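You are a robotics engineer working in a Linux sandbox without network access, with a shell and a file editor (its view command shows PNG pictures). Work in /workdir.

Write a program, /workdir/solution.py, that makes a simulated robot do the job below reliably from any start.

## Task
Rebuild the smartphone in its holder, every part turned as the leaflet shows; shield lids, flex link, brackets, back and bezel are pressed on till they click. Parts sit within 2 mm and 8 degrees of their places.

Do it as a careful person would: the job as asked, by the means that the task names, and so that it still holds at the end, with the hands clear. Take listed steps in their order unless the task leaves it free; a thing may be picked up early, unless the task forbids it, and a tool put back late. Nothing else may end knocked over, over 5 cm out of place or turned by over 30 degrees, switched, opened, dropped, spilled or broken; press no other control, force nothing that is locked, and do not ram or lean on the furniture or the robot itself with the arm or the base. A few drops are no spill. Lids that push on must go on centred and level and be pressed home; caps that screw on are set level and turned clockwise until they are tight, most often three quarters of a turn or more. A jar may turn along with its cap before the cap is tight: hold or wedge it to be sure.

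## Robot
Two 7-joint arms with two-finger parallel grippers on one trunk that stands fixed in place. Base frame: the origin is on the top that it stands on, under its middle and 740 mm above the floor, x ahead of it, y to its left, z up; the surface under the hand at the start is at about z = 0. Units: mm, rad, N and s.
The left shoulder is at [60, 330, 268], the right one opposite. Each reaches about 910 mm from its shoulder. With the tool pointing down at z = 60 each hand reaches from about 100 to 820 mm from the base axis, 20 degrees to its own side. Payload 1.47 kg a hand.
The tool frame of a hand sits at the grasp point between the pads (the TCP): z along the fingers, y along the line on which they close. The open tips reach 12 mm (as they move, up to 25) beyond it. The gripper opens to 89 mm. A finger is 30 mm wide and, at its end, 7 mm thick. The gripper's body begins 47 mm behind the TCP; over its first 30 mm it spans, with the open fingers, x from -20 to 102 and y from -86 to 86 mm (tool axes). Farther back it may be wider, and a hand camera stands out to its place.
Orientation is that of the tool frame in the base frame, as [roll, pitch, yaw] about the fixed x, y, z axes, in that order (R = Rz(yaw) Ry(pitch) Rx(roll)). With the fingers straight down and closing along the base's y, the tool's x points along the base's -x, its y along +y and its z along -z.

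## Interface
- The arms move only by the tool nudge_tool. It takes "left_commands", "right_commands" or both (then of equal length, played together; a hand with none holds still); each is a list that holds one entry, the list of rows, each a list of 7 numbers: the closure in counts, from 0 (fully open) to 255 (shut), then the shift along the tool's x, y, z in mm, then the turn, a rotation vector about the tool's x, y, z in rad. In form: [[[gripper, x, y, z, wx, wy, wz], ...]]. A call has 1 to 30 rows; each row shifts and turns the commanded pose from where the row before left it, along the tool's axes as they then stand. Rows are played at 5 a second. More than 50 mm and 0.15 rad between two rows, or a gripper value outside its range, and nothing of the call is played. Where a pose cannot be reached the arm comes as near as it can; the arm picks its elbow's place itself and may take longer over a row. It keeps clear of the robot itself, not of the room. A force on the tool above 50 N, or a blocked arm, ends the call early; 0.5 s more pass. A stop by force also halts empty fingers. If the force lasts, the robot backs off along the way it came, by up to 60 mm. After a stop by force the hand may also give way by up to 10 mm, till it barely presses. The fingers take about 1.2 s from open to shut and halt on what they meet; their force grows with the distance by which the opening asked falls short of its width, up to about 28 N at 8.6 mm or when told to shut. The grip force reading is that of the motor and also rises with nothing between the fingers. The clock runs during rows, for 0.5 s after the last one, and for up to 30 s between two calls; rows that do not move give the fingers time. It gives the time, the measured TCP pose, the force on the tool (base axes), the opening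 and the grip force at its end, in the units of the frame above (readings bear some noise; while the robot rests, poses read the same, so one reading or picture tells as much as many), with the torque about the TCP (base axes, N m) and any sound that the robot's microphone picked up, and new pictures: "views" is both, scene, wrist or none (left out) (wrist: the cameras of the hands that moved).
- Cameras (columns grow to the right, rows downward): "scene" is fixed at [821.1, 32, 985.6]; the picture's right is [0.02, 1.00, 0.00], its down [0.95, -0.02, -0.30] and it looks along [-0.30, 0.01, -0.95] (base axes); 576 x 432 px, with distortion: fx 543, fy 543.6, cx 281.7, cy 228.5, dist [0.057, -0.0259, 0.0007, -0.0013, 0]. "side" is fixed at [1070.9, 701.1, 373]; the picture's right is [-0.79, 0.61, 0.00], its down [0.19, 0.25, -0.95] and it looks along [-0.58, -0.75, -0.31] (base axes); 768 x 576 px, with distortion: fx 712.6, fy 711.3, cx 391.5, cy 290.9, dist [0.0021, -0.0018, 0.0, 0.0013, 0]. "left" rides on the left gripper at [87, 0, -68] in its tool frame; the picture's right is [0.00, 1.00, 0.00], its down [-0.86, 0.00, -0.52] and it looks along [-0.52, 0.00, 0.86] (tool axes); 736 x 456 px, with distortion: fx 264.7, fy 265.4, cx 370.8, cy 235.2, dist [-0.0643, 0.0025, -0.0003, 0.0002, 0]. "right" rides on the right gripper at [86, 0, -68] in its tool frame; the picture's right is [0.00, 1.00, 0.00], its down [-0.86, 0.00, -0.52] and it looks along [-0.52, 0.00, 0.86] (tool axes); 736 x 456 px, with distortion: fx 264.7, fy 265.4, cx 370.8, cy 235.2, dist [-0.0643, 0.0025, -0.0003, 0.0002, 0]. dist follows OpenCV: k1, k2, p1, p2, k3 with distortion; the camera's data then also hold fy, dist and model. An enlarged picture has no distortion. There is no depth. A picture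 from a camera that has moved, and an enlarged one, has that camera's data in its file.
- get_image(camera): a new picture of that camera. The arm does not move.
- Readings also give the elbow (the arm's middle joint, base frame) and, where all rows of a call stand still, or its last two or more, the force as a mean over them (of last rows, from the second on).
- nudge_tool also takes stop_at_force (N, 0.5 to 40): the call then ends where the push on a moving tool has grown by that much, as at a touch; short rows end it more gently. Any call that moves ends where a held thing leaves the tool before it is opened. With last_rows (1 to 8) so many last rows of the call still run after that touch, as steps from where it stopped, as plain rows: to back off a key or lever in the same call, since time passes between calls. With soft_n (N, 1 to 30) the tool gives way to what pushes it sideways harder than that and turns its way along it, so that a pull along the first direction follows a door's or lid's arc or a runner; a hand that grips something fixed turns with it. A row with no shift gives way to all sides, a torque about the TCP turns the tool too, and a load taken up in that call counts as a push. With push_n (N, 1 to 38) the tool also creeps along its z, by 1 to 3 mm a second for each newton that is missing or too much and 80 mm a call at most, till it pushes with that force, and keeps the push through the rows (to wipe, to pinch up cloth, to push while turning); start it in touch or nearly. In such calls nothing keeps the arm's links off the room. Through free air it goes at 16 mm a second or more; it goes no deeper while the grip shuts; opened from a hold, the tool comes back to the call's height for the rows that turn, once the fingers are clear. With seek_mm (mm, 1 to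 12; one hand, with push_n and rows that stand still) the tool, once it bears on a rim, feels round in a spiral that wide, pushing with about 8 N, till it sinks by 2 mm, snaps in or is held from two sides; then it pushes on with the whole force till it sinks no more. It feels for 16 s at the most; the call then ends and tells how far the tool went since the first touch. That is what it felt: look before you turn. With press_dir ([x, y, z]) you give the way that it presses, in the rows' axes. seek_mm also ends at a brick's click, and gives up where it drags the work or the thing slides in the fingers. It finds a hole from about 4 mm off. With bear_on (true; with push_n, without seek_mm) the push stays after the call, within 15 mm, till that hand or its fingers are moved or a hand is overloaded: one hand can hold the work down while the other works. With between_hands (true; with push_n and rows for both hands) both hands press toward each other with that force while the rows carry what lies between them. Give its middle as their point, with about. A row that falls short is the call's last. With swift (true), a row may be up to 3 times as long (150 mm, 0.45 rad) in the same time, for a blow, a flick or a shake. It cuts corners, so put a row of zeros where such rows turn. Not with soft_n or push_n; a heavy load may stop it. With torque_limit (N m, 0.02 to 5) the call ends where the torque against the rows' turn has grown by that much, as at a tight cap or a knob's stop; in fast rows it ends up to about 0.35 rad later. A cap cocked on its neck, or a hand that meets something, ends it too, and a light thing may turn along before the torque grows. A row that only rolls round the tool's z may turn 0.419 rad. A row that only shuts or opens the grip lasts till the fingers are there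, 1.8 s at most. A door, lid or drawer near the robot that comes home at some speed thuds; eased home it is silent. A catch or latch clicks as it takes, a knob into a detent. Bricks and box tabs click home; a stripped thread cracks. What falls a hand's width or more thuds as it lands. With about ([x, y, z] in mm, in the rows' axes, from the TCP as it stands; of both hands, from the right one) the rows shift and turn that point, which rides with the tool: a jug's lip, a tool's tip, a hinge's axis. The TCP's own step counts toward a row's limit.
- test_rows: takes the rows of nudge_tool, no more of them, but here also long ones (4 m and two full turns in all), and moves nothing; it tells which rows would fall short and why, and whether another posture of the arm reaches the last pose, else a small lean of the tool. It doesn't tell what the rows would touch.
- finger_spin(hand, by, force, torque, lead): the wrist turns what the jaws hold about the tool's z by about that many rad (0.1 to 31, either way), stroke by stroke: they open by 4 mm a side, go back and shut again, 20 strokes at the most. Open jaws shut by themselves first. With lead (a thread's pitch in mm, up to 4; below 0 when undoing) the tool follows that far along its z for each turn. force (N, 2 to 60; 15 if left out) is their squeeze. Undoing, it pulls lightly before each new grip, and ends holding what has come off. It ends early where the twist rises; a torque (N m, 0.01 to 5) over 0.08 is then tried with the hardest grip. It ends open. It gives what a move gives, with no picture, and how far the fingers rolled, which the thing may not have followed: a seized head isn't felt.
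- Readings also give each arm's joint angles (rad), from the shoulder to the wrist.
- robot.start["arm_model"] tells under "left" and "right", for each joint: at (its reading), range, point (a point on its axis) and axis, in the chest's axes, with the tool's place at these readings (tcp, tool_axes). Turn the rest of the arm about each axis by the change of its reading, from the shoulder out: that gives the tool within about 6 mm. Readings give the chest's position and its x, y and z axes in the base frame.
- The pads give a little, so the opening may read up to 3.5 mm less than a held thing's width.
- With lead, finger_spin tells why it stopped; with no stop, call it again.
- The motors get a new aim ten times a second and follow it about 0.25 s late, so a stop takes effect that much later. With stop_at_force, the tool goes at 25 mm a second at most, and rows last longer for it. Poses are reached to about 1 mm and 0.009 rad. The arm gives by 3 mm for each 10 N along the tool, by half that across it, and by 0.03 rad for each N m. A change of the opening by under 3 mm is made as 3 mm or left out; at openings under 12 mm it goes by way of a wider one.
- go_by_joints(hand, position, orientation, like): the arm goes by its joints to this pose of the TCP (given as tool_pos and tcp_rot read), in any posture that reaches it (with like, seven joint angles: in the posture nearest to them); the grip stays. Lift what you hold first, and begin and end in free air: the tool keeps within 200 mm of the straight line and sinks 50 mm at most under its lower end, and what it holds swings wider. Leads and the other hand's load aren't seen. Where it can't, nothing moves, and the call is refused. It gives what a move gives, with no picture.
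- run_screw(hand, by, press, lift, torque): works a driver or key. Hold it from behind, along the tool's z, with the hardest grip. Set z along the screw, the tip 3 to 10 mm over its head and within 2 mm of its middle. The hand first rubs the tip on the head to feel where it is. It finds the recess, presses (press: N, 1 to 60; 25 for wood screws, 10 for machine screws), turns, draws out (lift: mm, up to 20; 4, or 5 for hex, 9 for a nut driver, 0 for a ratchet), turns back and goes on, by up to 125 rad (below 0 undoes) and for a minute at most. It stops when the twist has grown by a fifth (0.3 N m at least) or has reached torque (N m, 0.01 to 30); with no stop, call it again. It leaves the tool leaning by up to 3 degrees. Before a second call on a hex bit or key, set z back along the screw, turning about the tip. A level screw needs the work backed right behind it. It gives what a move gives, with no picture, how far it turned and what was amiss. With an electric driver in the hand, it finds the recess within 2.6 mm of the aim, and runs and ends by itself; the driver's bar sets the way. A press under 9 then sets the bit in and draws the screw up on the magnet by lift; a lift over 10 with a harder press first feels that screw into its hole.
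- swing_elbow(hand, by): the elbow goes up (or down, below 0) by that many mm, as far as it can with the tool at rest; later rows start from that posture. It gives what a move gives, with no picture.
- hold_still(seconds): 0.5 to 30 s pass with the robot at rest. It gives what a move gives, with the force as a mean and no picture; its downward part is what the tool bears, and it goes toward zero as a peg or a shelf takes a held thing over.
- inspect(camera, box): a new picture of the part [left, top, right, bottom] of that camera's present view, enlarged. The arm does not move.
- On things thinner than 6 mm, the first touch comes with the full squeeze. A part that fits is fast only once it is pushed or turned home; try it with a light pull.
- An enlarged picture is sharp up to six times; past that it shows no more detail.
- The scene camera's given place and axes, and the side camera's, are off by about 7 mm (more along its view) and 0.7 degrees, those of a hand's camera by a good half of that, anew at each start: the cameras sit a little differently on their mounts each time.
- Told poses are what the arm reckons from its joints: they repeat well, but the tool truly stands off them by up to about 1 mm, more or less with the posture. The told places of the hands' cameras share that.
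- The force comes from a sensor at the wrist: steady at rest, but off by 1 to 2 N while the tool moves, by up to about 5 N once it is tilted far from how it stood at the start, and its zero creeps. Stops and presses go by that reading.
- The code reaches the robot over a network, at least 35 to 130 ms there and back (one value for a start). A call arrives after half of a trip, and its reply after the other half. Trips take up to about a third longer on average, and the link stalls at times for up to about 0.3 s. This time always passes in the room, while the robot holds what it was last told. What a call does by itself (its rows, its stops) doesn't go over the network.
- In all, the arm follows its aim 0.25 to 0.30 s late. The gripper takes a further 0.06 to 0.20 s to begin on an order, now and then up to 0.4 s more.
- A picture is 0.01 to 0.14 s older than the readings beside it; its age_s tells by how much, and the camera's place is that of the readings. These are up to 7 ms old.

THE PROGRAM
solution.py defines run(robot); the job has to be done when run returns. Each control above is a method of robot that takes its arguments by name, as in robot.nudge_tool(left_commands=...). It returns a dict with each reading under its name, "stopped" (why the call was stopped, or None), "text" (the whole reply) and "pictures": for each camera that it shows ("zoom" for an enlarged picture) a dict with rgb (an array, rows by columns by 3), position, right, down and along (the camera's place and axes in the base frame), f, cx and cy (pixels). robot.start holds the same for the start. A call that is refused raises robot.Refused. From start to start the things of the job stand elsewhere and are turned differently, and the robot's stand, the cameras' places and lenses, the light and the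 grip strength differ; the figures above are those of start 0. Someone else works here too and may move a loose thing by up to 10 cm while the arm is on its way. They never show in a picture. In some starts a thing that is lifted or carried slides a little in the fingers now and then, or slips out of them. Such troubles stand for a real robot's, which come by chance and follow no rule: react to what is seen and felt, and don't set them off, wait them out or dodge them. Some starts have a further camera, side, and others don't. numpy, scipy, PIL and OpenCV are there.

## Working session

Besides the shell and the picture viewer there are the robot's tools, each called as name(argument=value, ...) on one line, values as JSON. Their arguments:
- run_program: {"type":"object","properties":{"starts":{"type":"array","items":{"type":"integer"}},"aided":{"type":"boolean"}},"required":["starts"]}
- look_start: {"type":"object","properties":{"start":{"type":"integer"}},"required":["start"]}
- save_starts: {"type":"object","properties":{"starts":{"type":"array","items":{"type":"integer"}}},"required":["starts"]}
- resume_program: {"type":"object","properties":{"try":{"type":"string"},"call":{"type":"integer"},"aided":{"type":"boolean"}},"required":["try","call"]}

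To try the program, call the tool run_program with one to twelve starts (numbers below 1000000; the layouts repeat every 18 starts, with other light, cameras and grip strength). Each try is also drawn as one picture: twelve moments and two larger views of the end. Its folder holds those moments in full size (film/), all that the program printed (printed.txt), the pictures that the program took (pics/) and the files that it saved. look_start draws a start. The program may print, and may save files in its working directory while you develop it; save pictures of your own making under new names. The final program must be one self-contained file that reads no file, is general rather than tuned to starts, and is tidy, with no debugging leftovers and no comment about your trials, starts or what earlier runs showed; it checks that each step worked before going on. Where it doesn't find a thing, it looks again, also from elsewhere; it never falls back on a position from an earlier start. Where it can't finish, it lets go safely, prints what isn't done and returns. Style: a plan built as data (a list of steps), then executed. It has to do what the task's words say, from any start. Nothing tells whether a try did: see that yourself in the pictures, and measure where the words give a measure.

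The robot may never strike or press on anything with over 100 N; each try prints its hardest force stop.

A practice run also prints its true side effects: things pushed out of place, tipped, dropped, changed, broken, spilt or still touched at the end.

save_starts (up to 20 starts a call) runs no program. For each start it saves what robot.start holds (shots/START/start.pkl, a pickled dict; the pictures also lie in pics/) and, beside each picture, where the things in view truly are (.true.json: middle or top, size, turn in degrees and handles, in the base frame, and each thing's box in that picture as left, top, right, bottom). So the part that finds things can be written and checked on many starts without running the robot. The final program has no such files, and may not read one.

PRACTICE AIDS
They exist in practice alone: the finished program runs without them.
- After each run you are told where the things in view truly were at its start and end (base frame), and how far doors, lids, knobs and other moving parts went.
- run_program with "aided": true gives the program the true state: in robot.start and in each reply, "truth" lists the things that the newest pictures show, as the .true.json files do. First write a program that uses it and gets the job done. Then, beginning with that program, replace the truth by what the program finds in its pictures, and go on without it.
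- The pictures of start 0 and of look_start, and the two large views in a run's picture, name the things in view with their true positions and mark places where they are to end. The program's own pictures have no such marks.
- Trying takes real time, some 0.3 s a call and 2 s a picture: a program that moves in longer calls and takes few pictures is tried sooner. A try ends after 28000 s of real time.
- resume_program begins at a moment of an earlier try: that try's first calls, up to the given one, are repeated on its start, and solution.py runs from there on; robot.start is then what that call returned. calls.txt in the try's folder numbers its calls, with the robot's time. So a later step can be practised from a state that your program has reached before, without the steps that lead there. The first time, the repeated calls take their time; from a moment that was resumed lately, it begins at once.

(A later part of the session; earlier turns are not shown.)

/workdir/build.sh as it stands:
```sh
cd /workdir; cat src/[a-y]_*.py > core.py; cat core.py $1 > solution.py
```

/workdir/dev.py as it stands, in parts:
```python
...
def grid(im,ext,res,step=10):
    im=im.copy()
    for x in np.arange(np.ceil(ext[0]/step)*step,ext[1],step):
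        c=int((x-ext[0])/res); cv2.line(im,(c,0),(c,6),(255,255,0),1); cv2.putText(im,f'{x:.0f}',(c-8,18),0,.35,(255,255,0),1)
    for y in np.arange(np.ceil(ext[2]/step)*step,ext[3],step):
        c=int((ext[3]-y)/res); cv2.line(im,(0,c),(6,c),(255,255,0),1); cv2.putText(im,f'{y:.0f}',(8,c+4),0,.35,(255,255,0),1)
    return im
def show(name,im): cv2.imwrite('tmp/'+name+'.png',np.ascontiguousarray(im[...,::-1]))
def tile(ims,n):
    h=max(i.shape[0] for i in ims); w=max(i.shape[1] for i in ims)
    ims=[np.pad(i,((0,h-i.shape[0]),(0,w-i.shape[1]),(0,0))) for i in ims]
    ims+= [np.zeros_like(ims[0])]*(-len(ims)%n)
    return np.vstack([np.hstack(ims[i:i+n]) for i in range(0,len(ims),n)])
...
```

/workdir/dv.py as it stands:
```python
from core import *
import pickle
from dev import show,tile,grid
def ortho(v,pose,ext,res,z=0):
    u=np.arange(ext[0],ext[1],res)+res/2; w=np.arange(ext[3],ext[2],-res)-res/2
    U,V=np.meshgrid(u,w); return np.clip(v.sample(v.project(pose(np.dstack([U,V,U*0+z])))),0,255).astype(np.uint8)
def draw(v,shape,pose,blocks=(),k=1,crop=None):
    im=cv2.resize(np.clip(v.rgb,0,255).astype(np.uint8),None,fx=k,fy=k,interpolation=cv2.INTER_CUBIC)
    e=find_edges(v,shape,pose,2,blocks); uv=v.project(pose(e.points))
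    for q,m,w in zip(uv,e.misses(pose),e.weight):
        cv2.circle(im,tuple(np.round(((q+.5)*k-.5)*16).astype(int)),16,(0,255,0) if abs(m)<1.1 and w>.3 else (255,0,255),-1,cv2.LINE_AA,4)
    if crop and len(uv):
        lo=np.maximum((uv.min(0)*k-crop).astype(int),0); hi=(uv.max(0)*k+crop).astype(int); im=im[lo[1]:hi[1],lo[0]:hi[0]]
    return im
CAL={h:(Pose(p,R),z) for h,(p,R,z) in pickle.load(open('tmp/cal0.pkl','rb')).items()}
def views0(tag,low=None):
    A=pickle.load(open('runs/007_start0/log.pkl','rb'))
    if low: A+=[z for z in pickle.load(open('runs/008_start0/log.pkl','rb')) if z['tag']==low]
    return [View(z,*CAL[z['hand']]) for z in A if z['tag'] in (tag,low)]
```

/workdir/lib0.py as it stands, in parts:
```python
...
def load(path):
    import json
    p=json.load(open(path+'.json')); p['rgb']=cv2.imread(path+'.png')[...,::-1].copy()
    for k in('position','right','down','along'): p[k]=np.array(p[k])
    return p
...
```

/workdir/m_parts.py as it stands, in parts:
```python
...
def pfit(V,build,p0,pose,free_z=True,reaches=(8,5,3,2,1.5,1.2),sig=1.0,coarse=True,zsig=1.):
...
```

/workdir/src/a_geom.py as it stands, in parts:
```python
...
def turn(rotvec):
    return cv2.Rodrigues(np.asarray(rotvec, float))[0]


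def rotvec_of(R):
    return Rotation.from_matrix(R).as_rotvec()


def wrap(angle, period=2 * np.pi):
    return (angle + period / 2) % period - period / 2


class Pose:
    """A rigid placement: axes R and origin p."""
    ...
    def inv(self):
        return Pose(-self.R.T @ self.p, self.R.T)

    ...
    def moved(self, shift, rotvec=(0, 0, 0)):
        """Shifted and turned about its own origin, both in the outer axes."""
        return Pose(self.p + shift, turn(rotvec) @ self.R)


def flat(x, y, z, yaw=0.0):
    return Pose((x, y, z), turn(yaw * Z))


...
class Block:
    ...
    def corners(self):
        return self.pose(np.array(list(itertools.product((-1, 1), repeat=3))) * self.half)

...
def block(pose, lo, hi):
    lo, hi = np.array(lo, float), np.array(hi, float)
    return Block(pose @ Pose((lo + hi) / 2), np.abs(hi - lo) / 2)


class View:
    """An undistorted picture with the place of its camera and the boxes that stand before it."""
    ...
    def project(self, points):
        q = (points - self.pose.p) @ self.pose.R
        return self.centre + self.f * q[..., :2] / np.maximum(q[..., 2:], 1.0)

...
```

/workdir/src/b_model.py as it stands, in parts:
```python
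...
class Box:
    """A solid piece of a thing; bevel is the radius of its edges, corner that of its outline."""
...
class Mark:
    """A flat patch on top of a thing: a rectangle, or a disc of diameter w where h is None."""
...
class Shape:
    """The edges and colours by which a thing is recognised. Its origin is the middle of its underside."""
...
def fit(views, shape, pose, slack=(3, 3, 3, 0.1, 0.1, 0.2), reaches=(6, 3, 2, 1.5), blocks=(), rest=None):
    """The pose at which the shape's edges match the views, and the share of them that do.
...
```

View /workdir/tmp/b.png

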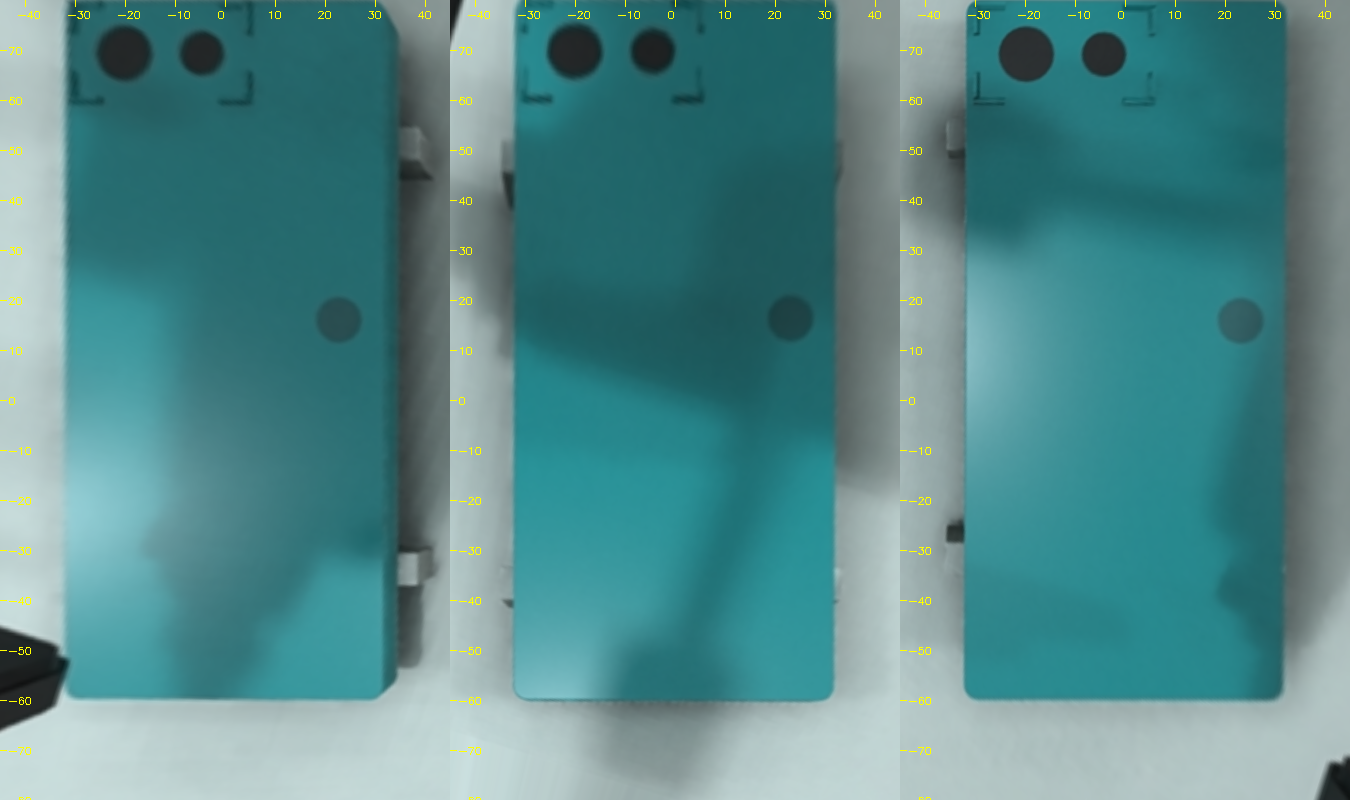

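```bash
cd /workdir && cat > m_parts3.py <<'E'
from m_parts import *
r=np.radians; ims=[]
V=views0('back','back')
pfit(V,lambda w,h,H,x1,x2,y1,d1,d2,x3,y3,d3:Shape(Box(0,0,w,h,0,H,bevel=.5,corner=2.5),Mark(x1,y1,d1,None,H),Mark(x2,y1,d2,None,H),Mark(x3,y3,d3,None,H)),dict(w=64,h=140,H=6.5,x1=-20,x2=-4.5,y1=59.5,d1=11,d2=9,x3=23,y3=6.5,d3=9),flat(455,370,13.4,r(90)))
B=pickle.load(open('runs/006_start0/log.pkl','rb'))
L=pickle.load(open('runs/008_start0/log.pkl','rb'))
PK=np.array([[-20,59.5,14.5,14.5],[-4.5,59.5,12.5,12.5],[8,59.5,8.5,10.5],[20.5,59.5,12.5,9.5],[0,34.5,50.5,26.5],[-6,-14.5,42.5,60.5],[23,6.5,11.5,11.5],[23,-14,8.5,20.5],[23,-34.5,10.5,13.5],[-20,-56.5,13.5,16.5],[0,-56.5,20.5,14.5],[19,-56.5,9.5,16.5]])
fr=Shape(Box(0,0,64,140,-3,0,outline=False),*[Mark(*k,0) for k in PK])
F=flat(576.6,8.9,30.4,r(93.6))
def fv(z):
    v=View(z,*CAL['left']); p,s=max((fit([v],fr,F.moved(np.array([dx,dy,0])),slack=(2,2,2,.01,.01,.01),reaches=(8,5,3,2,1.5)) for dx in (-1,0,1) for dy in (-1,0,1)),key=lambda t:t[1]); print(p.p.round(2),round(s,2)); return v,p
v,p=fv(B[3]); ext=(-34,34,42,74); a=grid(ortho(v,p,ext,.05),ext,.05,2)
g=lambda a:np.clip(a*1.6,0,255).astype(np.uint8)
v,p=fv(L[12]); ext=(40,74,-8,8); S=p@Pose((-30.5,0,0),np.c_[Y,Z,X]); b=grid(ortho(v,S,ext,.05),ext,.05,2)
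v,p=fv(L[13]); ext=(-74,-40,-8,8); S=p@Pose((-30.5,0,0),np.c_[Y,Z,X]); c=grid(ortho(v,S,ext,.05),ext,.05,2)
show('a',g(np.vstack([a,np.hstack([b,c])])))
E
time python m_parts3.py
```

```text
[455.11 370.05  13.17] 89.81 {'w': 63.98, 'h': 140.16, 'H': 6.71, 'x1': -19.97, 'x2': -4.51, 'y1': 58.94, 'd1': 10.97, 'd2': 8.77, 'x3': 22.95, 'y3': 5.98, 'd3': 8.95} med 
[576.7    9.28  30.39] 0.99
[577.08   8.84  30.7 ] 1.0
[577.04   8.73  30.68] 0.99
real	0m1.860s
user	0m2.139s
sys	0m0.316s
```

View /workdir/tmp/a.png

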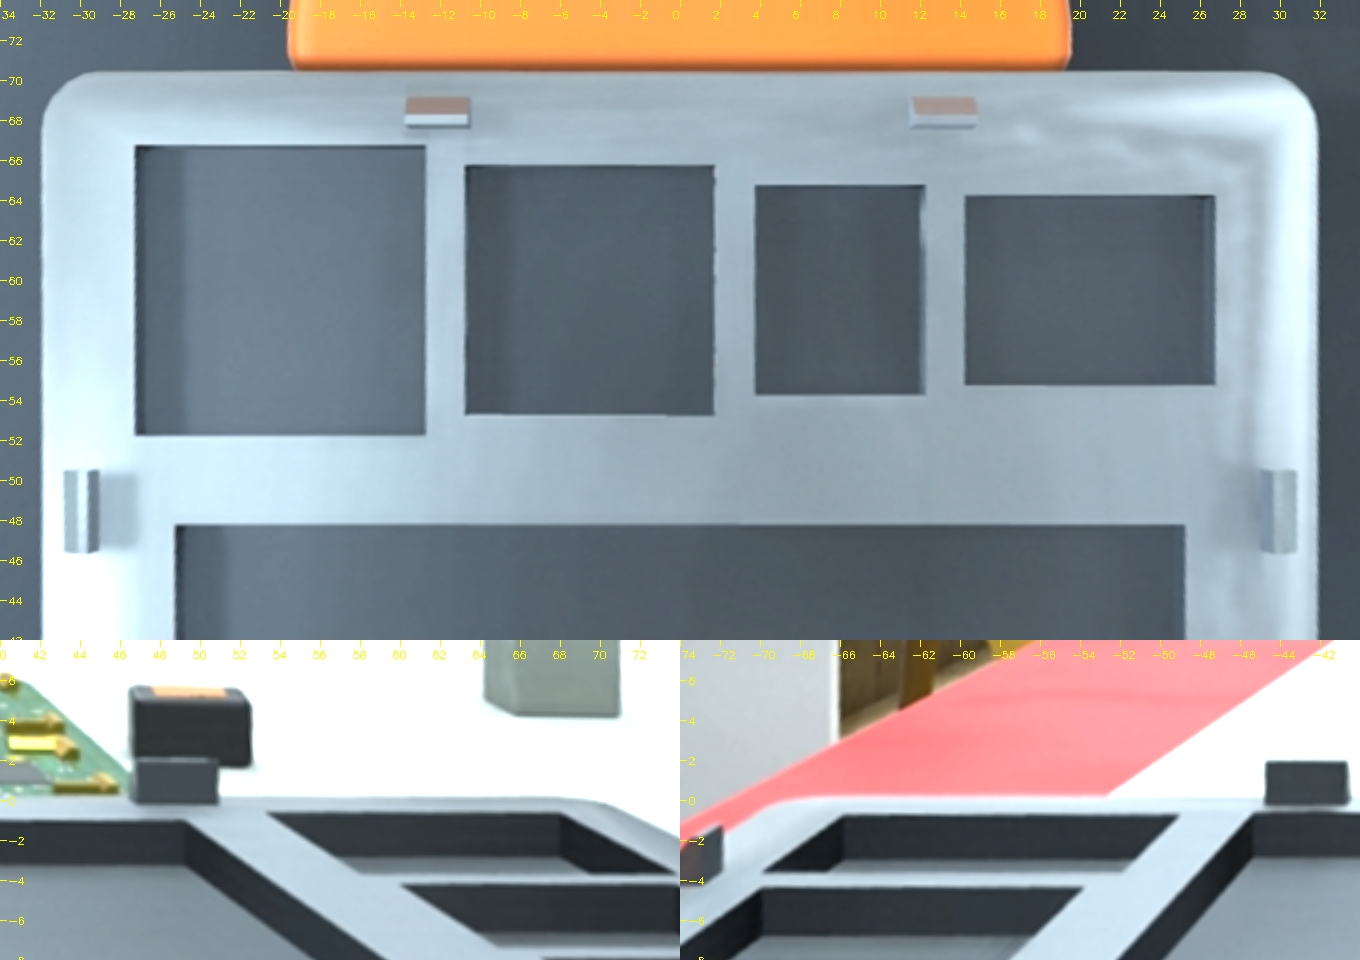

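```bash
cd /workdir
cat > t1.py <<'E'
from dv import *
s=pickle.load(open('shots/0/start.pkl','rb'))
print([k for k in s]); m=s['arm_model']; print(m['left'])
for f in ('runs/007_start0/log.pkl',):
  for z in pickle.load(open(f,'rb'))[::2]:
    p,R=z['tool']; sh=np.array([60,330 if z['hand']=='left' else -330]); d=p[:2]-sh; az=np.arctan2(d[1],d[0]); yaw=np.arctan2(-R[1,0],-R[0,0])
    print(z['hand'][0],'r%.0f'%np.hypot(*d),'az %.2f yaw %.2f tilt %.2f'%(az,yaw,np.arccos(-R[2,2])),'J7-(yaw-az) %.2f'%wrap(z['J'][6]-(yaw-az)-np.pi),np.round(z['J'],2))
E
python t1.py
```

```text
['stopped', 'text', 't', 'left_tool_pos', 'left_tcp_rot', 'left_force', 'left_wrist_torque', 'left_width', 'left_grip_force', 'left_joint angles', 'left_elbow', 'right_tool_pos', 'right_tcp_rot', 'right_force', 'right_wrist_torque', 'right_width', 'right_grip_force', 'right_joint angles', 'right_elbow', 'chest position', 'chest axes', 'pictures', 'arm_model']
{'at': [0.64438, -0.42377, -0.2995, 2.29511, -0.12776, 1.25559, -2.73144], 'range': [[-3.05433, 3.05433], [-2.02458, 2.05949], [-3.05433, 3.05433], [-0.05236, 3.15905], [-3.05433, 3.05433], [-1.65806, 3.10669], [-3.05433, 3.05433]], 'point': [[60.0, 330.0, 0.0], [60.0, 330.0, 0.0], [-36.3, 402.4, 267.1], [9.5, 387.3, 287.7], [334.0, 257.1, 254.8], [334.0, 257.1, 254.8], [403.7, 226.8, 157.8]], 'axis': [[0.0, 0.0, -1.0], [0.6007, 0.7994, 0.0], [0.3288, -0.247, -0.9115], [0.3591, 0.9254, -0.1213], [-0.8721, 0.379, 0.3097], [0.3985, 0.9172, -0.0001], [-0.0003, 0.0003, 1.0]], 'slides': [False, False, False, False, False, False, False], 'tcp': [403.8, 226.7, 8.0], 'tool_axes': [[-1.0, -0.0003, -0.0003], [-0.0003, 1.0, -0.0003], [0.0003, -0.0003, -1.0]]}
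l r594 az -0.58 yaw 0.30 tilt 0.01 J7-(yaw-az) -0.08 [ 0.76  0.51 -0.22  1.62  0.12  1.02 -2.34]
l r634 az -0.63 yaw 1.50 tilt 0.31 J7-(yaw-az) -0.03 [ 1.    0.9  -0.5   1.09  0.13  1.39 -1.03]
l r581 az -0.58 yaw 3.00 tilt 0.44 J7-(yaw-az) -0.20 [ 1.57  0.48 -0.97  2.12  0.41  0.38  0.23]
l r601 az -0.52 yaw -1.78 tilt 0.00 J7-(yaw-az) -0.40 [ 1.25  0.78 -1.    1.56  0.69  1.19  1.48]
l r419 az -0.62 yaw -1.87 tilt 0.00 J7-(yaw-az) -0.45 [ 1.92  0.42 -1.29  2.39  0.62  0.72  1.43]
l r442 az -0.48 yaw -1.87 tilt 0.00 J7-(yaw-az) -0.46 [ 1.66  0.46 -1.19  2.3   0.64  0.77  1.29]
l r377 az -0.38 yaw -1.87 tilt 0.01 J7-(yaw-az) -0.41 [ 2.    0.33 -1.57  2.56  0.56  0.66  1.24]
l r426 az -0.17 yaw -1.87 tilt 0.00 J7-(yaw-az) -0.43 [ 1.4   0.4  -1.23  2.37  0.59  0.71  1.  ]
l r398 az 0.12 yaw -1.87 tilt 0.00 J7-(yaw-az) -0.38 [ 1.29  0.32 -1.38  2.48  0.52  0.67  0.77]
l r570 az 0.12 yaw -1.87 tilt 0.01 J7-(yaw-az) -0.45 [ 0.62  0.75 -0.9   1.76  0.71  0.98  0.71]
l r420 az -0.61 yaw 2.84 tilt 0.01 J7-(yaw-az) -0.15 [ 1.39  0.16 -0.76  2.42  0.2   0.62  0.16]
l r443 az -0.48 yaw 2.84 tilt 0.00 J7-(yaw-az) -0.21 [ 1.27  0.25 -0.78  2.33  0.29  0.65 -0.03]
l r377 az -0.38 yaw 2.84 tilt 0.00 J7-(yaw-az) 0.03 [ 1.29 -0.02 -0.91  2.58 -0.04  0.58  0.11]
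l r426 az -0.16 yaw 2.84 tilt 0.01 J7-(yaw-az) -0.22 [ 1.09  0.22 -0.92  2.39  0.3   0.64 -0.36]
l r397 az 0.13 yaw 2.85 tilt 0.00 J7-(yaw-az) -0.11 [ 0.95  0.1  -1.06  2.5   0.15  0.6  -0.54]
l r570 az 0.12 yaw 2.85 tilt 0.01 J7-(yaw-az) -0.37 [ 0.52  0.68 -0.75  1.78  0.57  0.92 -0.78]
l r411 az -0.53 yaw 1.27 tilt 0.01 J7-(yaw-az) -0.07 [ 1.02  0.1  -0.49  2.45  0.09  0.61 -1.41]
l r437 az -0.40 yaw 1.26 tilt 0.00 J7-(yaw-az) -0.13 [ 0.98  0.19 -0.57  2.36  0.17  0.63 -1.6 ]
l r376 az -0.29 yaw 1.27 tilt 0.00 J7-(yaw-az) 0.02 [ 0.92 -0.02 -0.64  2.58 -0.02  0.58 -1.57]
l r431 az -0.08 yaw 1.28 tilt 0.00 J7-(yaw-az) -0.15 [ 0.82  0.19 -0.72  2.38  0.21  0.63 -1.94]
l r413 az 0.20 yaw 1.27 tilt 0.01 J7-(yaw-az) -0.13 [ 0.57  0.13 -0.77  2.45  0.17  0.61 -2.2 ]
l r585 az 0.17 yaw 1.27 tilt 0.00 J7-(yaw-az) -0.29 [ 0.34  0.67 -0.62  1.71  0.47  0.91 -2.34]
r r626 az 0.56 yaw -0.30 tilt 0.32 J7-(yaw-az) 2.10 [ 3.06 -1.33 -1.64  0.99 -1.03  1.75 -1.9 ]
r r604 az 0.54 yaw -1.50 tilt 0.45 J7-(yaw-az) -1.66 [ 2.52 -1.54 -1.44  1.72 -1.29  1.31 -0.55]
r r645 az 0.56 yaw -3.00 tilt 0.09 J7-(yaw-az) 1.31 [ 3.05 -1.32 -1.61  1.11 -1.26  1.7   0.89]
r r528 az 0.11 yaw 1.87 tilt 0.01 J7-(yaw-az) -2.77 [ 2.13 -1.3  -1.62  1.9  -1.34  1.44  2.13]
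r r460 az 0.33 yaw 1.87 tilt 0.01 J7-(yaw-az) -2.25 [ 2.16 -1.28 -1.57  2.16 -1.32  1.4   2.43]
r r515 az 0.42 yaw 1.87 tilt 0.00 J7-(yaw-az) -2.13 [ 2.41 -1.28 -1.62  1.94 -1.31  1.42  2.46]
r r466 az 0.68 yaw 1.87 tilt 0.00 J7-(yaw-az) -1.55 [ 2.53 -1.25 -1.59  2.14 -1.31  1.39  2.78]
r r516 az 0.21 yaw -2.83 tilt 0.00 J7-(yaw-az) 0.60 [ 2.21 -1.39 -1.56  1.93 -1.4   1.52  0.69]
r r582 az 0.33 yaw -2.84 tilt 0.00 J7-(yaw-az) 0.74 [ 2.52 -1.39 -1.61  1.65 -1.39  1.52  0.71]
r r604 az 0.43 yaw -2.84 tilt 0.00 J7-(yaw-az) 0.90 [ 2.68 -1.39 -1.62  1.54 -1.39  1.53  0.77]
r r534 az 0.04 yaw -1.27 tilt 0.00 J7-(yaw-az) -2.90 [ 2.09 -1.47 -1.52  1.86 -1.46  1.59 -1.06]
r r460 az 0.25 yaw -1.27 tilt 0.00 J7-(yaw-az) -2.38 [ 2.1  -1.47 -1.48  2.15 -1.44  1.58 -0.76]
r r512 az 0.35 yaw -1.27 tilt 0.00 J7-(yaw-az) -2.24 [ 2.34 -1.46 -1.52  1.95 -1.44  1.58 -0.73]
r r456 az 0.61 yaw -1.27 tilt 0.00 J7-(yaw-az) -1.65 [ 2.44 -1.44 -1.49  2.17 -1.42  1.56 -0.4 ]
```

```bash
cd /workdir && cat > t1.py <<'E'
from dv import *
A=pickle.load(open('runs/008_start0/log.pkl','rb'))
def tip(w): return 12+np.sqrt(55**2-(w/2-8.94)**2)-42.04
def fingers(T,w):
    out=[]
    for s in(-1,1):
        for x,y0,y1,z0,z1 in((15.5,0,7,0,45),(8,7,13,7.5,45),(12,0,25,40,70)):
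            out.append(block(T,(-x,s*(w/2+y0),tip(w)-z0),(x,s*(w/2+y1),tip(w)-z1)))
    return out
ims=[]
for z in A[15:]:
    v=View(z,*CAL[z['hand']]); im=np.clip(z['rgb'].astype(float)**.6*255**.4,0,255).astype(np.uint8).copy()
    p,R=z['tool'] if z['tag']=='own' else z['other']; w=z['width'] if z['tag']=='own' else z['ow']
    for b in fingers(Pose(p,R),w):
        c=v.project(b.corners())
        for i in range(8):
            for k in(1,2,4):
                if not i&k: cv2.line(im,tuple(c[i].round().astype(int)),tuple(c[i|k].round().astype(int)),(0,255,0),1)
    cv2.putText(im,str(w),(10,30),0,1,(255,0,0),2); ims.append(im)
show('a',cv2.resize(tile(ims[:12],4),None,fx=.62,fy=.62,interpolation=cv2.INTER_AREA))
E
python t1.py
```

```text
(no output)
```

View /workdir/tmp/a.png

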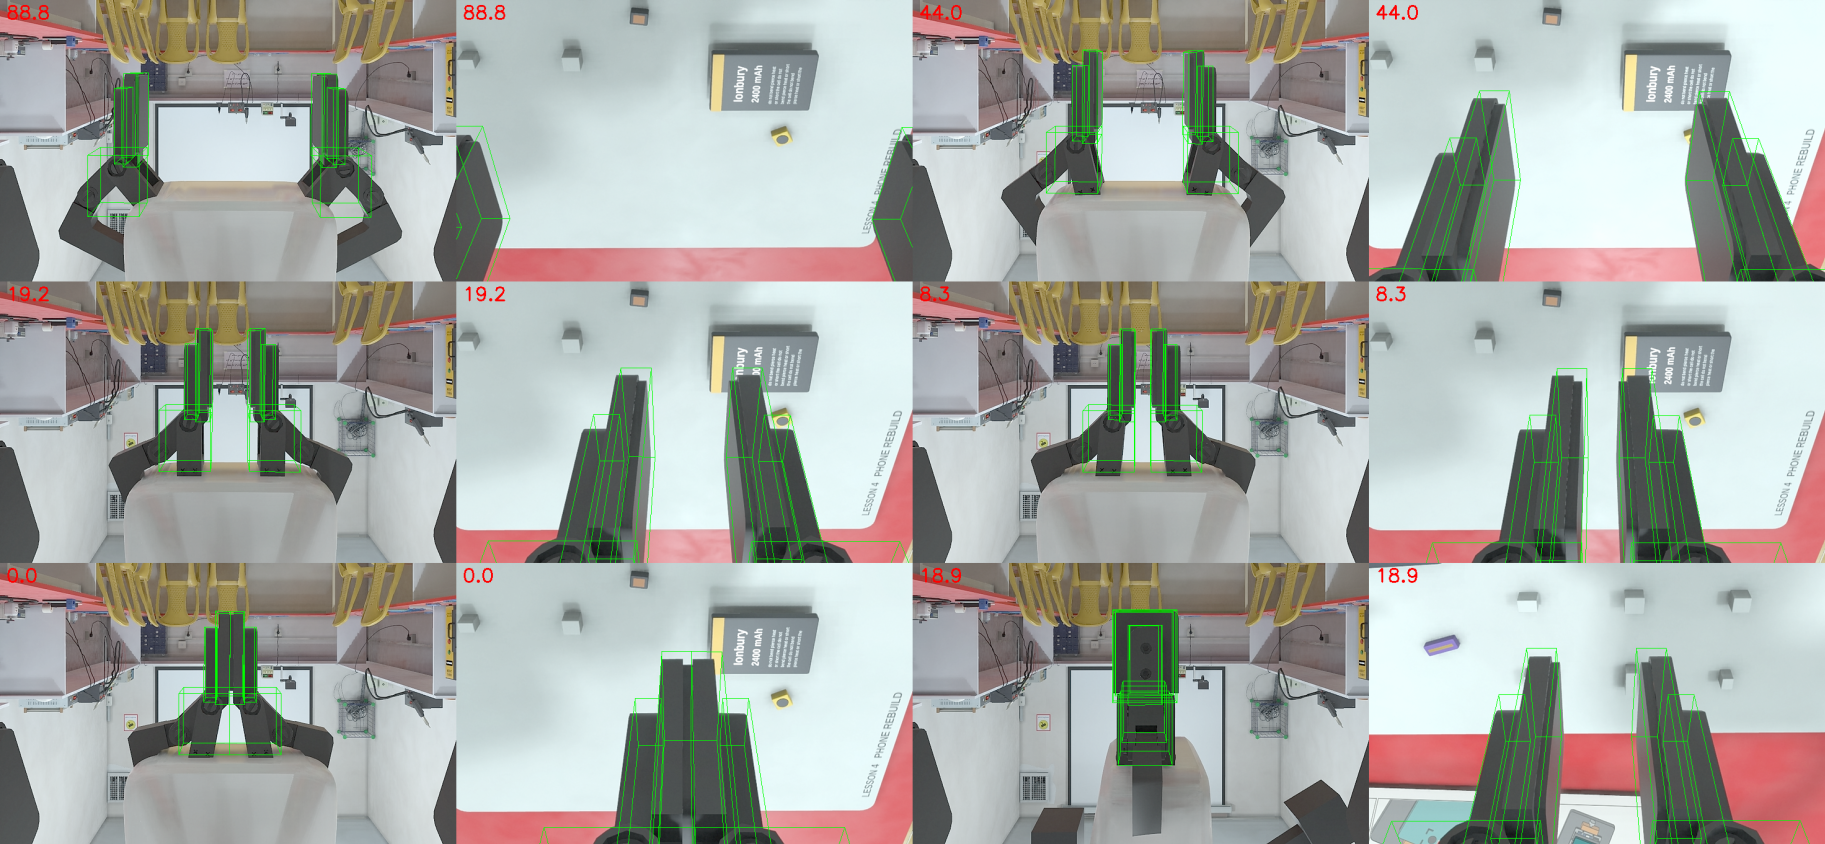

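```bash
cd /workdir && cat > src/c_parts.py <<'E'


# ---------------------------------------------------------------- the phone, as the leaflet shows it
# Places are in the frame's axes: x to the right, y to the top end, z up from the frame's face.

POCKET_DEPTH, PLAY, BOARD_TOP, GUIDE_HEIGHT = 2.2, 0.25, 3.2, 2.1
SIGNS = (-1, 1)


@dataclass(eq=False)
class Part:
    """A part with its seat; body is the box that the fingers take, turns the ways round that look alike."""
    name: str
    shape: Shape
    seat: tuple
    turns: int = 2
    clicks: bool = False
    body: Box = None
    foot: tuple = None

    def __post_init__(self):
        self.body = self.body or self.shape.boxes[0]
        self.foot = self.foot or (self.body.w, self.body.h)

    def seats(self, frame):
        return [frame @ flat(*self.seat, 2 * np.pi * k / self.turns) for k in range(self.turns)]

    def seat_for(self, frame, pose):
        return min(self.seats(frame), key=lambda seat: abs(wrap(seat.yaw - pose.yaw)))


def guide(x, y, w, h, z, height=GUIDE_HEIGHT, colour=None):
    return Box(x, y, w, h, z, z + height, colour, outline=False)


def corner_guides(x, y, w, h, z, height=GUIDE_HEIGHT, colour=None):
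    return [piece for i in SIGNS for j in SIGNS for piece in (
        guide(x + i * (w / 2 + 1), y + j * (h / 2 - 0.6), 1.4, 4.4, z, height, colour),
        guide(x + i * (w / 2 - 0.6), y + j * (h / 2 + 1), 4.4, 1.4, z, height, colour))]


def socket(y):
    return [Mark(0, y, 10.05, 2.6, BOARD_TOP + 0.1, "gold"),
            *(guide(i * 6.5, y, 1.4, 7, BOARD_TOP, colour="black") for i in SIGNS)]


def module(name, x, y, w, h, height, colour, *marks):
    shape = Shape(Box(0, 0, w, h, 0, height, colour, bevel=0.85), *marks)
    return Part(name, shape, (x, y, -POCKET_DEPTH), turns=4 if w == h else 2)


def board(name, x, y, w, h, rim, colour, *pieces):
    shape = Shape(Box(0, 0, w + 2 * rim, h + 2 * rim, POCKET_DEPTH, BOARD_TOP, colour, bevel=0.3, corner=1.3),
                  Box(0, 0, w, h, 0, POCKET_DEPTH, outline=False), *pieces)
    return Part(name, shape, (x, y, -POCKET_DEPTH), turns=1, foot=(w, h))


def lid(name, x, w, h, colour):
    shape = Shape(Box(0, 0, w, h, 0, 3, colour, bevel=0.6),
                  *(Mark(i * (w / 2 - 3), j * (h / 2 - 3), 1.2, None, 3.05) for i in SIGNS for j in SIGNS))
    return Part(name, shape, (x, 39, BOARD_TOP - POCKET_DEPTH), clicks=True)


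def bracket(name, y, h, colour):
    shape = Shape(Box(0, 0, 59.4, h, 4.4, 5.4, colour, bevel=0.2),
                  *(Box(i * 28.7, 0, 2, h, 0, 4.4, colour, bevel=0.2) for i in SIGNS))
    return Part(name, shape, (0, y, 0), clicks=True, body=Box(0, 0, 59.4, h, 0, 5.4))


EARPIECE = module("earpiece", 20.5, 59, 12, 9, 5, "white", Mark(0, 0, 8.05, 5.05, 5.1, "black"))
FRONT_CAMERA = module("front camera", 8, 59, 8, 10, 6, "black", Mark(0, 0, 5.05, 6.05, 6.1, "copper"))
WIDE_CAMERA = module("wide camera", -4.5, 59, 12, 12, 5.5, "gold", Box(0, 0, 7, 7, 5.5, 6.8, outline=False),
                     Mark(0, 0, 9, None, 6.3, "black"), Mark(0, 0, 4.2, None, 6.8, "navy"))
MAIN_CAMERA = module("main camera", -20, 59, 14, 14, 5.5, "silver", Box(0, 0, 9, 9, 5.5, 6.8, outline=False),
                     Mark(0, 0, 11, None, 6.3, "black"), Mark(0, 0, 5.2, None, 6.8, "navy"))
CHARGING_BOARD = board("charging board", 0, -57, 20, 14, 1, "navy", *socket(4),
                       Box(0, -5.5, 8.9, 6.9, BOARD_TOP, 6, "silver", bevel=0.9))
JACK = module("headphone jack", 19, -57, 9, 16, 6, "blue", Mark(0, 0, 3.05, 12.05, 6.1, "gold"))
RINGER = module("ringer", -20, -57, 13, 16, 6, "black", Mark(0, 0, 9.05, 11.05, 6.1, "silver"))
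VIBRATOR = module("vibration unit", 23, -35, 10, 13, 5, "silver", Mark(0, 0, 10, 3.05, 5.1, "red", "+y-y"))
ANTENNA = module("antenna", 23, -14.5, 8, 20, 5, "purple", Mark(0, 0, 2.05, 16.05, 5.1, "gold"))
FINGERPRINT = module("fingerprint sensor", 23, 6, 11, 11, 5, "gold", Mark(0, 0, 8, None, 5.1, "black"))
MAIN_BOARD = board("main board", 0, 34, 50, 26, 2, "green", *socket(-10.5),
                   Mark(-13, 5, 14.05, 9.05, BOARD_TOP + 0.1, "black"),
                   Mark(14, 5, 9.05, 7.05, BOARD_TOP + 0.1, "black"),
                   *corner_guides(-13, 5, 20, 13, BOARD_TOP, colour="gold"),
                   *corner_guides(14, 5, 15, 11, BOARD_TOP, colour="gold"))
BATTERY = Part("battery", Shape(Box(0, 0, 42, 60, 0, 5, "black", bevel=0.8), Mark(0, 26.5, 42, 7, 5.1, "gold", "-y")),
               (-6, -15, -POCKET_DEPTH), turns=1)
FLEX = Part("flex link", Shape(*(Box(0, i * 38.25, 11, 7, 0, 3, "black", bevel=0.4) for i in SIGNS),
                               *(Mark(0, i * 38.25, 9.05, 5.05, 3.1, "silver") for i in SIGNS),
                               Box(0, 0, 9, 69.5, 2.5, 2.9, outline=False), Mark(0, 0, 9, 69.5, 2.9, "copper", "+x-x")),
            (0, -14.75, BOARD_TOP - POCKET_DEPTH), clicks=True, body=Box(0, 0, 11, 83.5, 0, 3))
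SMALL_LID = lid("small shield lid", 14, 15, 11, "copper")
LARGE_LID = lid("large shield lid", -13, 20, 13, "silver")
BLACK_BRACKET = bracket("black bracket", -53, 14, "black")
SILVER_BRACKET = bracket("silver bracket", 23.5, 8.6, "silver")
BACK = Part("back", Shape(Box(0, 0, 64, 140, 0, 6.7, "teal", bevel=0.5, corner=2.5),
                          Mark(-20, 59, 11, None, 6.75, "black"), Mark(-4.5, 59, 8.9, None, 6.75, "black"),
                          Mark(23, 6, 9, None, 6.75), *corner_guides(-12.25, 59, 33, 17, 6.7, 1.4)),
            (0, 0, 0), turns=1, clicks=True)
BEZEL = Part("bezel", Shape(Box(0, 0, 33, 17, 0, 2.6, "black", bevel=0.5, corner=3),
                            *(Mark(i * 7.75, 0, d, None, z, colour) for i in SIGNS
                              for d, z, colour in ((11.1, 2.6, "silver"), (7.8, 3.0, "black")))),
             (-12.25, 59, 6.7), clicks=True)

LEAFLET = [
    (EARPIECE, FRONT_CAMERA, WIDE_CAMERA, MAIN_CAMERA),
    (CHARGING_BOARD, JACK, RINGER),
    (VIBRATOR, ANTENNA, FINGERPRINT),
    (MAIN_BOARD,),
    (BATTERY,),
    (FLEX, SMALL_LID, LARGE_LID),
    (BLACK_BRACKET, SILVER_BRACKET),
    (BACK,),
    (BEZEL,),
]
PARTS = [part for panel in LEAFLET for part in panel]

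FRAME = Shape(
    Box(0, 0, 64, 140, -6, 0, outline=False),
    Box(0, 0, 110, 190, -26.5, -14, outline=False),
    *(Box(0, i * 76, 39, 12, -14, -1, outline=False) for i in SIGNS),
    Box(0, -91, 16, 18, -14, 2, outline=False),
    *(guide(i * 30, y, 1.4, 4, 0) for i in SIGNS for y in (48, -43)),
    *(guide(i * 12, j * 68, 3.2, 1.4, 0) for i in SIGNS for j in SIGNS),
    *(Mark(*p.seat[:2], p.foot[0] + 2 * PLAY, p.foot[1] + 2 * PLAY, 0) for p in PARTS if not p.clicks),
    step=1.5)
E
cat > src/d_arm.py <<'E'


# ---------------------------------------------------------------- an arm and its hand

DOWN = np.diag([-1.0, 1.0, -1.0])
OPENINGS = ((255, 230, 215, 200, 128, 64, 0), (0.0, 8.3, 14.1, 19.1, 44.0, 66.5, 88.8))
ANGLE_STEP = np.radians(0.5)


def tip_length(width):
    """How far the finger tips reach beyond the TCP; the fingers swing on 55 mm links."""
    return np.sqrt(55 ** 2 - (width / 2 - 8.94) ** 2) - 30.04


def upright(x, y, z, yaw, pitch=0.0):
    """A tool pose with the fingers down; at yaw 0 the camera is on the robot's side, and pitch lowers it."""
    return Pose((x, y, z), turn(yaw * Z) @ DOWN @ turn(-pitch * Y))


def heading(tool):
    return np.arctan2(-tool.R[0, 1], tool.R[1, 1])


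def finger_blocks(tool, width, spread_by=0.0):
    """The fingers as boxes; spread_by adds the room that they need to open that much farther."""
    tip, wide = tip_length(width), spread_by / 2
    return [block(tool, (-x, s * (width / 2 + y0), tip - z0), (x, s * (width / 2 + y1 + wide), tip - z1))
            for s in SIGNS for x, y0, y1, z0, z1 in ((15, 0, 7, 0, 45), (8, 7, 13, 7.5, 45), (12, 0, 28, 40, 70))]


class Arm:
    """One arm: keeps the commanded pose, turns goals into rows, and takes pictures with the hand's camera."""

    def __init__(self, robot, side):
        self.robot, self.side, self.reply = robot, side, robot.start
        self.shoulder = np.array(robot.start["arm_model"][side]["point"][0][:2])
        self.aim, self.closure = self.pose, 0
        picture = robot.start["pictures"][side]
        self.camera = self.pose.inv @ View(picture).told
        self.lens = picture
        self.mount, self.zoom, self.tip_error = Pose(), 1.0, 0.0
        self.heard = False

    def read(self, name):
        return np.array(self.reply[f"{self.side}_{name}"], float)

    @property
    def pose(self):
        return Pose(self.read("tool_pos"), Rotation.from_euler("xyz", self.read("tcp_rot")).as_matrix())

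    @property
    def width(self):
        return float(self.read("width"))

    def wrist(self, tool):
        """The last joint's angle that a tool pose needs with the elbow up."""
        dx, dy = tool.p[:2] - self.shoulder
        return wrap(heading(tool) - np.arctan2(dy, dx) - np.pi)

    def play(self, poses, still=1, **options):
        """Go through the poses, one row each; tells whether all of them were played."""
        poses = [*poses] or [self.aim]
        poses += poses[-1:] * still
        for i in range(0, len(poses), 30):
            rows = []
            for pose in poses[i:i + 30]:
                step, self.aim = self.aim.inv @ pose, pose
                rows.append([self.closure, *map(float, step.p), *map(float, rotvec_of(step.R))])
            self.reply = self.robot.nudge_tool(**{f"{self.side}_commands": [rows]}, **options)
            self.heard |= "click" in self.reply["text"].lower()
            if self.reply["stopped"]:
                self.aim = self.pose
                return False
        return True

    def path(self, start, goal, stride=45.0):
        """Rows from start to goal; the tool turns the way round that the wrist allows."""
        spin = wrap(heading(goal) - heading(start))
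        spin += 2 * np.pi * np.round((self.wrist(goal) - self.wrist(start) - spin) / (2 * np.pi))
        lean = rotvec_of((turn(spin * Z) @ start.R).T @ goal.R)
        count = int(np.ceil(max(np.linalg.norm(goal.p - start.p) / stride,
                                (abs(spin) + np.linalg.norm(lean)) / 0.14, 1e-3)))
        return [Pose(start.p + t * (goal.p - start.p), turn(t * spin * Z) @ start.R @ turn(t * lean))
                for t in np.arange(1, count + 1) / count]

    def go(self, *goals, stride=45.0, still=1, **options):
        poses = []
        for start, goal in zip((self.aim, *goals), goals):
            poses += self.path(start, goal, stride)
        return self.play(poses, still, **options)

    def set_opening(self, width):
        """Takes effect with the next rows."""
        self.closure = int(round(np.interp(width, OPENINGS[1], OPENINGS[0])))

    def look(self, points, margin=10.0):
        """An enlarged picture of the room around the points."""
        eye = self.pose @ self.camera @ self.mount
        q = eye.inv(np.atleast_2d(points))
        pixels = (self.lens["cx"], self.lens["cy"]) + self.lens["f"] * q[:, :2] / np.maximum(q[:, 2:], 10)
        size = np.array(self.lens["rgb"].shape[1::-1])
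        need = np.ptp(pixels, axis=0) + 2 * margin * self.lens["f"] / max(q[:, 2].min(), 10)
        half = size / 2 * np.clip(np.max(need / size), 1 / 6, 1)
        middle = np.clip((pixels.min(0) + pixels.max(0)) / 2, half, size - half)
        box = [int(round(v)) for v in (*(middle - half), *(middle + half))]
        self.reply = self.robot.inspect(camera=self.side, box=box)
        view = View(self.reply["pictures"]["zoom"], self.mount, self.zoom)
        view.tool = self.pose
        view.blocks = finger_blocks(view.tool, self.width)
        return view
E
cat > x_cal.py <<'E'


import pickle
NAMES={'earpiece':EARPIECE,'front camera':FRONT_CAMERA,'wide camera':WIDE_CAMERA,'main camera':MAIN_CAMERA,'blue charging board':CHARGING_BOARD,'headphone jack':JACK,'ringer module':RINGER,'vibration unit':VIBRATOR,'antenna module':ANTENNA,'fingerprint sensor':FINGERPRINT,'green main board':MAIN_BOARD,'smartphone battery':BATTERY,'main flex link':FLEX,'small shield lid':SMALL_LID,'large shield lid':LARGE_LID}
def run(robot):
    print(robot.start['truth'][:2])
    a=Arm(robot,'left')
    print(robot.inspect(camera='left',box=[0,0,200,120]).keys())
    a.go(upright(450,200,200,1.0)); print(a.reply['text'])
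    for c in range(0,256,16):
        a.closure=c; a.play([],still=0); print(c,a.width,a.reply['t'],end='; ')
    a.closure=0; a.play([],still=0)
    for p in (0.3,-0.3):
        a.go(upright(450,200,200,1.0,p)); print(p,(a.pose@a.camera).p)
    a.go(upright(450,200,200,1.0))
    r=robot.swing_elbow(hand='left',by=200); print(r['text'])
    r=robot.test_rows(left_commands=[[[0,0,0,0,0,0,1.4],[0,900,0,0,0,0,0]]]); print(r.keys(),r['text'])
    r=robot.test_rows(left_commands=[[[0,0,0,0,0,0,-1.4]]]); print(r['text'])
    a.reply=robot.hold_still(seconds=.5)
    a.set_opening(14); a.go(upright(430,-0,60,1.0))
    a.go(upright(350,80,60,1.57)); a.go(upright(365,110,36,1.57))
    print(a.aim.p,a.pose.p)
    a.go(upright(365,110,26,1.57),stride=2,stop_at_force=2); print(a.reply['text'])
    a.play([],still=2); print(a.pose.p,a.read('force'))
    for dz in (1,1,1,-1,-1,-1,-1,-1,-1,-1):
        a.go(a.aim.moved(dz*Z),still=2); print(a.aim.p,a.pose.p,a.read('force'))
    a.go(a.aim.moved(30*Z))
E
sh build.sh x_cal.py
```

```text
(no output)
```

run_program(starts=[0], aided=true)

```text
start 0: the program ran to its end; ended at 51 s after 42 calls; force stops 0; side effects: none; picture: runs/011_start0/film.png
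truly, at the start (base frame, mm): clamped phone frame middle [576.0, 9.0, 18.0], turned 94.0 degrees; main camera middle [452.0, 124.0, 7.0], turned -127.0 degrees; wide camera middle [397.0, 40.0, 7.0], turned 41.0 degrees; front camera middle [495.0, -181.0, 7.0], turned -97.0 degrees; earpiece middle [403.0, 88.0, 7.0], turned 114.0 degrees; ringer module middle [663.0, 93.0, 7.0], turned -157.0 degrees; headphone jack middle [626.0, 398.0, 7.0], turned -155.0 degrees; vibration unit middle [598.0, 278.0, 7.0], turned 146.0 degrees; antenna module middle [422.0, -35.0, 7.0], turned -162.0 degrees; fingerprint sensor middle [584.0, -274.0, 7.0], turned -153.0 degrees; green main board middle [530.0, -120.0, 15.0], turned 90.0 degrees; blue charging board middle [546.0, 190.0, 16.0], turned 90.0 degrees; smartphone battery middle [565.0, -220.0, 16.0], turned 90.0 degrees; large shield lid middle [610.0, -80.0, 15.0], turned 90.0 degrees; small shield lid middle [610.0, -140.0, 15.0], turned 90.0 degrees; main flex link middle [480.0, 260.0, 14.0], turned 90.0 degrees
truly, at the end (base frame, mm): clamped phone frame middle [576.0, 9.0, 18.0], turned 94.0 degrees; main camera middle [452.0, 124.0, 7.0], turned -127.0 degrees; wide camera middle [397.0, 40.0, 7.0], turned 41.0 degrees; front camera middle [495.0, -181.0, 7.0], turned -97.0 degrees; earpiece middle [403.0, 88.0, 7.0], turned 114.0 degrees; ringer module middle [663.0, 93.0, 7.0], turned -157.0 degrees; headphone jack middle [626.0, 398.0, 7.0], turned -155.0 degrees; vibration unit middle [598.0, 278.0, 7.0], turned 146.0 degrees; antenna module middle [422.0, -35.0, 7.0], turned -162.0 degrees; fingerprint sensor middle [584.0, -274.0, 7.0], turned -153.0 degrees; green main board middle [530.0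, -120.0, 15.0], turned 90.0 degrees; blue charging board middle [546.0, 190.0, 16.0], turned 90.0 degrees; smartphone battery middle [565.0, -220.0, 16.0], turned 90.0 degrees; large shield lid middle [610.0, -80.0, 15.0], turned 90.0 degrees; small shield lid middle [610.0, -140.0, 15.0], turned 90.0 degrees; main flex link middle [480.0, 260.0, 14.0], turned 90.0 degrees
_rot: [-3.138, -0.002, -2.145]
left_force: [-0.2, 0.1, 0.0]
left_wrist_torque: [-0.01, -0.03, 0.0]
left_width: 88.8
left_grip_force: 0.2
left_joint angles: [0.522, -0.168, -0.194, 2.302, -0.035, 1.0, -1.792]
left_elbow: [67.3, 338.2, 565.9]
left hand out of reach, approached as far as the arm can: row 1
right_tool_pos: [428.0, -175.9, 260.2]
right_tcp_rot: [-3.141, 0.0, 3.141]
right_force: [0.1, -0.1, 0.0]
right_wrist_torque: [0.01, 0.02, 0.0]
right_width: 88.8
right_grip_force: 0.1
right_joint angles: [1.436, -0.44, -0.897, 2.201, -0.36, 1.248, -2.435]
right_elbow: [87.9, -430.2, 546.8]
chest position: [-0.0, 0.0, 267.9]
chest axes: [[1.0, 0.0, 0.0], [0.0, 1.0, 0.0], [0.0, 0.0, 1.0]]
dict_keys(['stopped', 'text', 'left hand would fall short', 'truth', 'pictures']) left hand would fall short: row 2 (row 2: the arm would meet the robot's body; short by 673.0 mm and 0.0 rad; another posture of the arm reaches the last pose)
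every row is in reach
[365. 110.  36.] [364.8 109.8  36. ]
t: 36.2
left_tool_pos: [365.1, 109.2, 29.2]
left_tcp_rot: [3.14, -0.002, -1.569]
left_force: [-0.1, 0.0, 0.7]
left_wrist_torque: [-0.01, -0.01, 0.01]
left_width: 13.6
left_grip_force: 0.1
left_joint angles: [0.705, 0.112, -0.075, 2.59, 0.024, 0.44, -0.962]
left_elbow: [126.9, 277.9, 552.9]
right_tool_pos: [428.1, -175.9, 260.2]
right_tcp_rot: [-3.141, 0.0, 3.141]
right_force: [-0.1, -0.1, 0.0]
right_wrist_torque: [0.01, -0.02, 0.0]
right_width: 88.8
right_grip_force: 0.2
right_joint angles: [1.435, -0.44, -0.897, 2.201, -0.36, 1.248, -2.435]
right_elbow: [87.9, -430.2, 546.8]
left joints allow a turn about the tool's z of: [2.094, -4.712]
chest position: [-0.0, 0.0, 267.9]
chest axes: [[1.0, 0.0, 0.0], [0.0, 1.0, 0.0], [0.0, 0.0, 1.0]]
stopped in row 6 (left hand): the force on the tool changed by as much as was asked; the commanded pose now lies on the row's line, as far along as the tool got
[365.  109.3  29.2] [-0.1 -0.2  0.2]
[365.1 109.2  30.2] [365.  109.5  30.4] [0.2 0.1 0.1]
[365.1 109.2  31.2] [365.1 109.3  31.2] [-0.1  0.2  0.1]
[365.1 109.2  32.2] [365.3 109.4  32.2] [ 0.1  0.1 -0.1]
[365.1 109.2  31.2] [365.3 109.4  31.2] [0.2 0.2 0. ]
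[365.1 109.2  30.2] [365.2 109.5  30.2] [ 0.   0.3 -0.1]
[365.1 109.2  29.2] [364.9 109.5  29.3] [0.1 0.3 0.3]
[365.1 109.2  28.2] [365.  109.5  29.3] [-0.7  0.5  2.6]
[365.1 109.2  27.2] [365.1 109.5  29.3] [-1.5  1.3  5.2]
[365.1 109.2  26.2] [365.  109.5  29.3] [-0.8  2.   7.1]
[365.1 109.2  25.2] [365.3 109.5  29.3] [-3.2  2.5 10.4]
```

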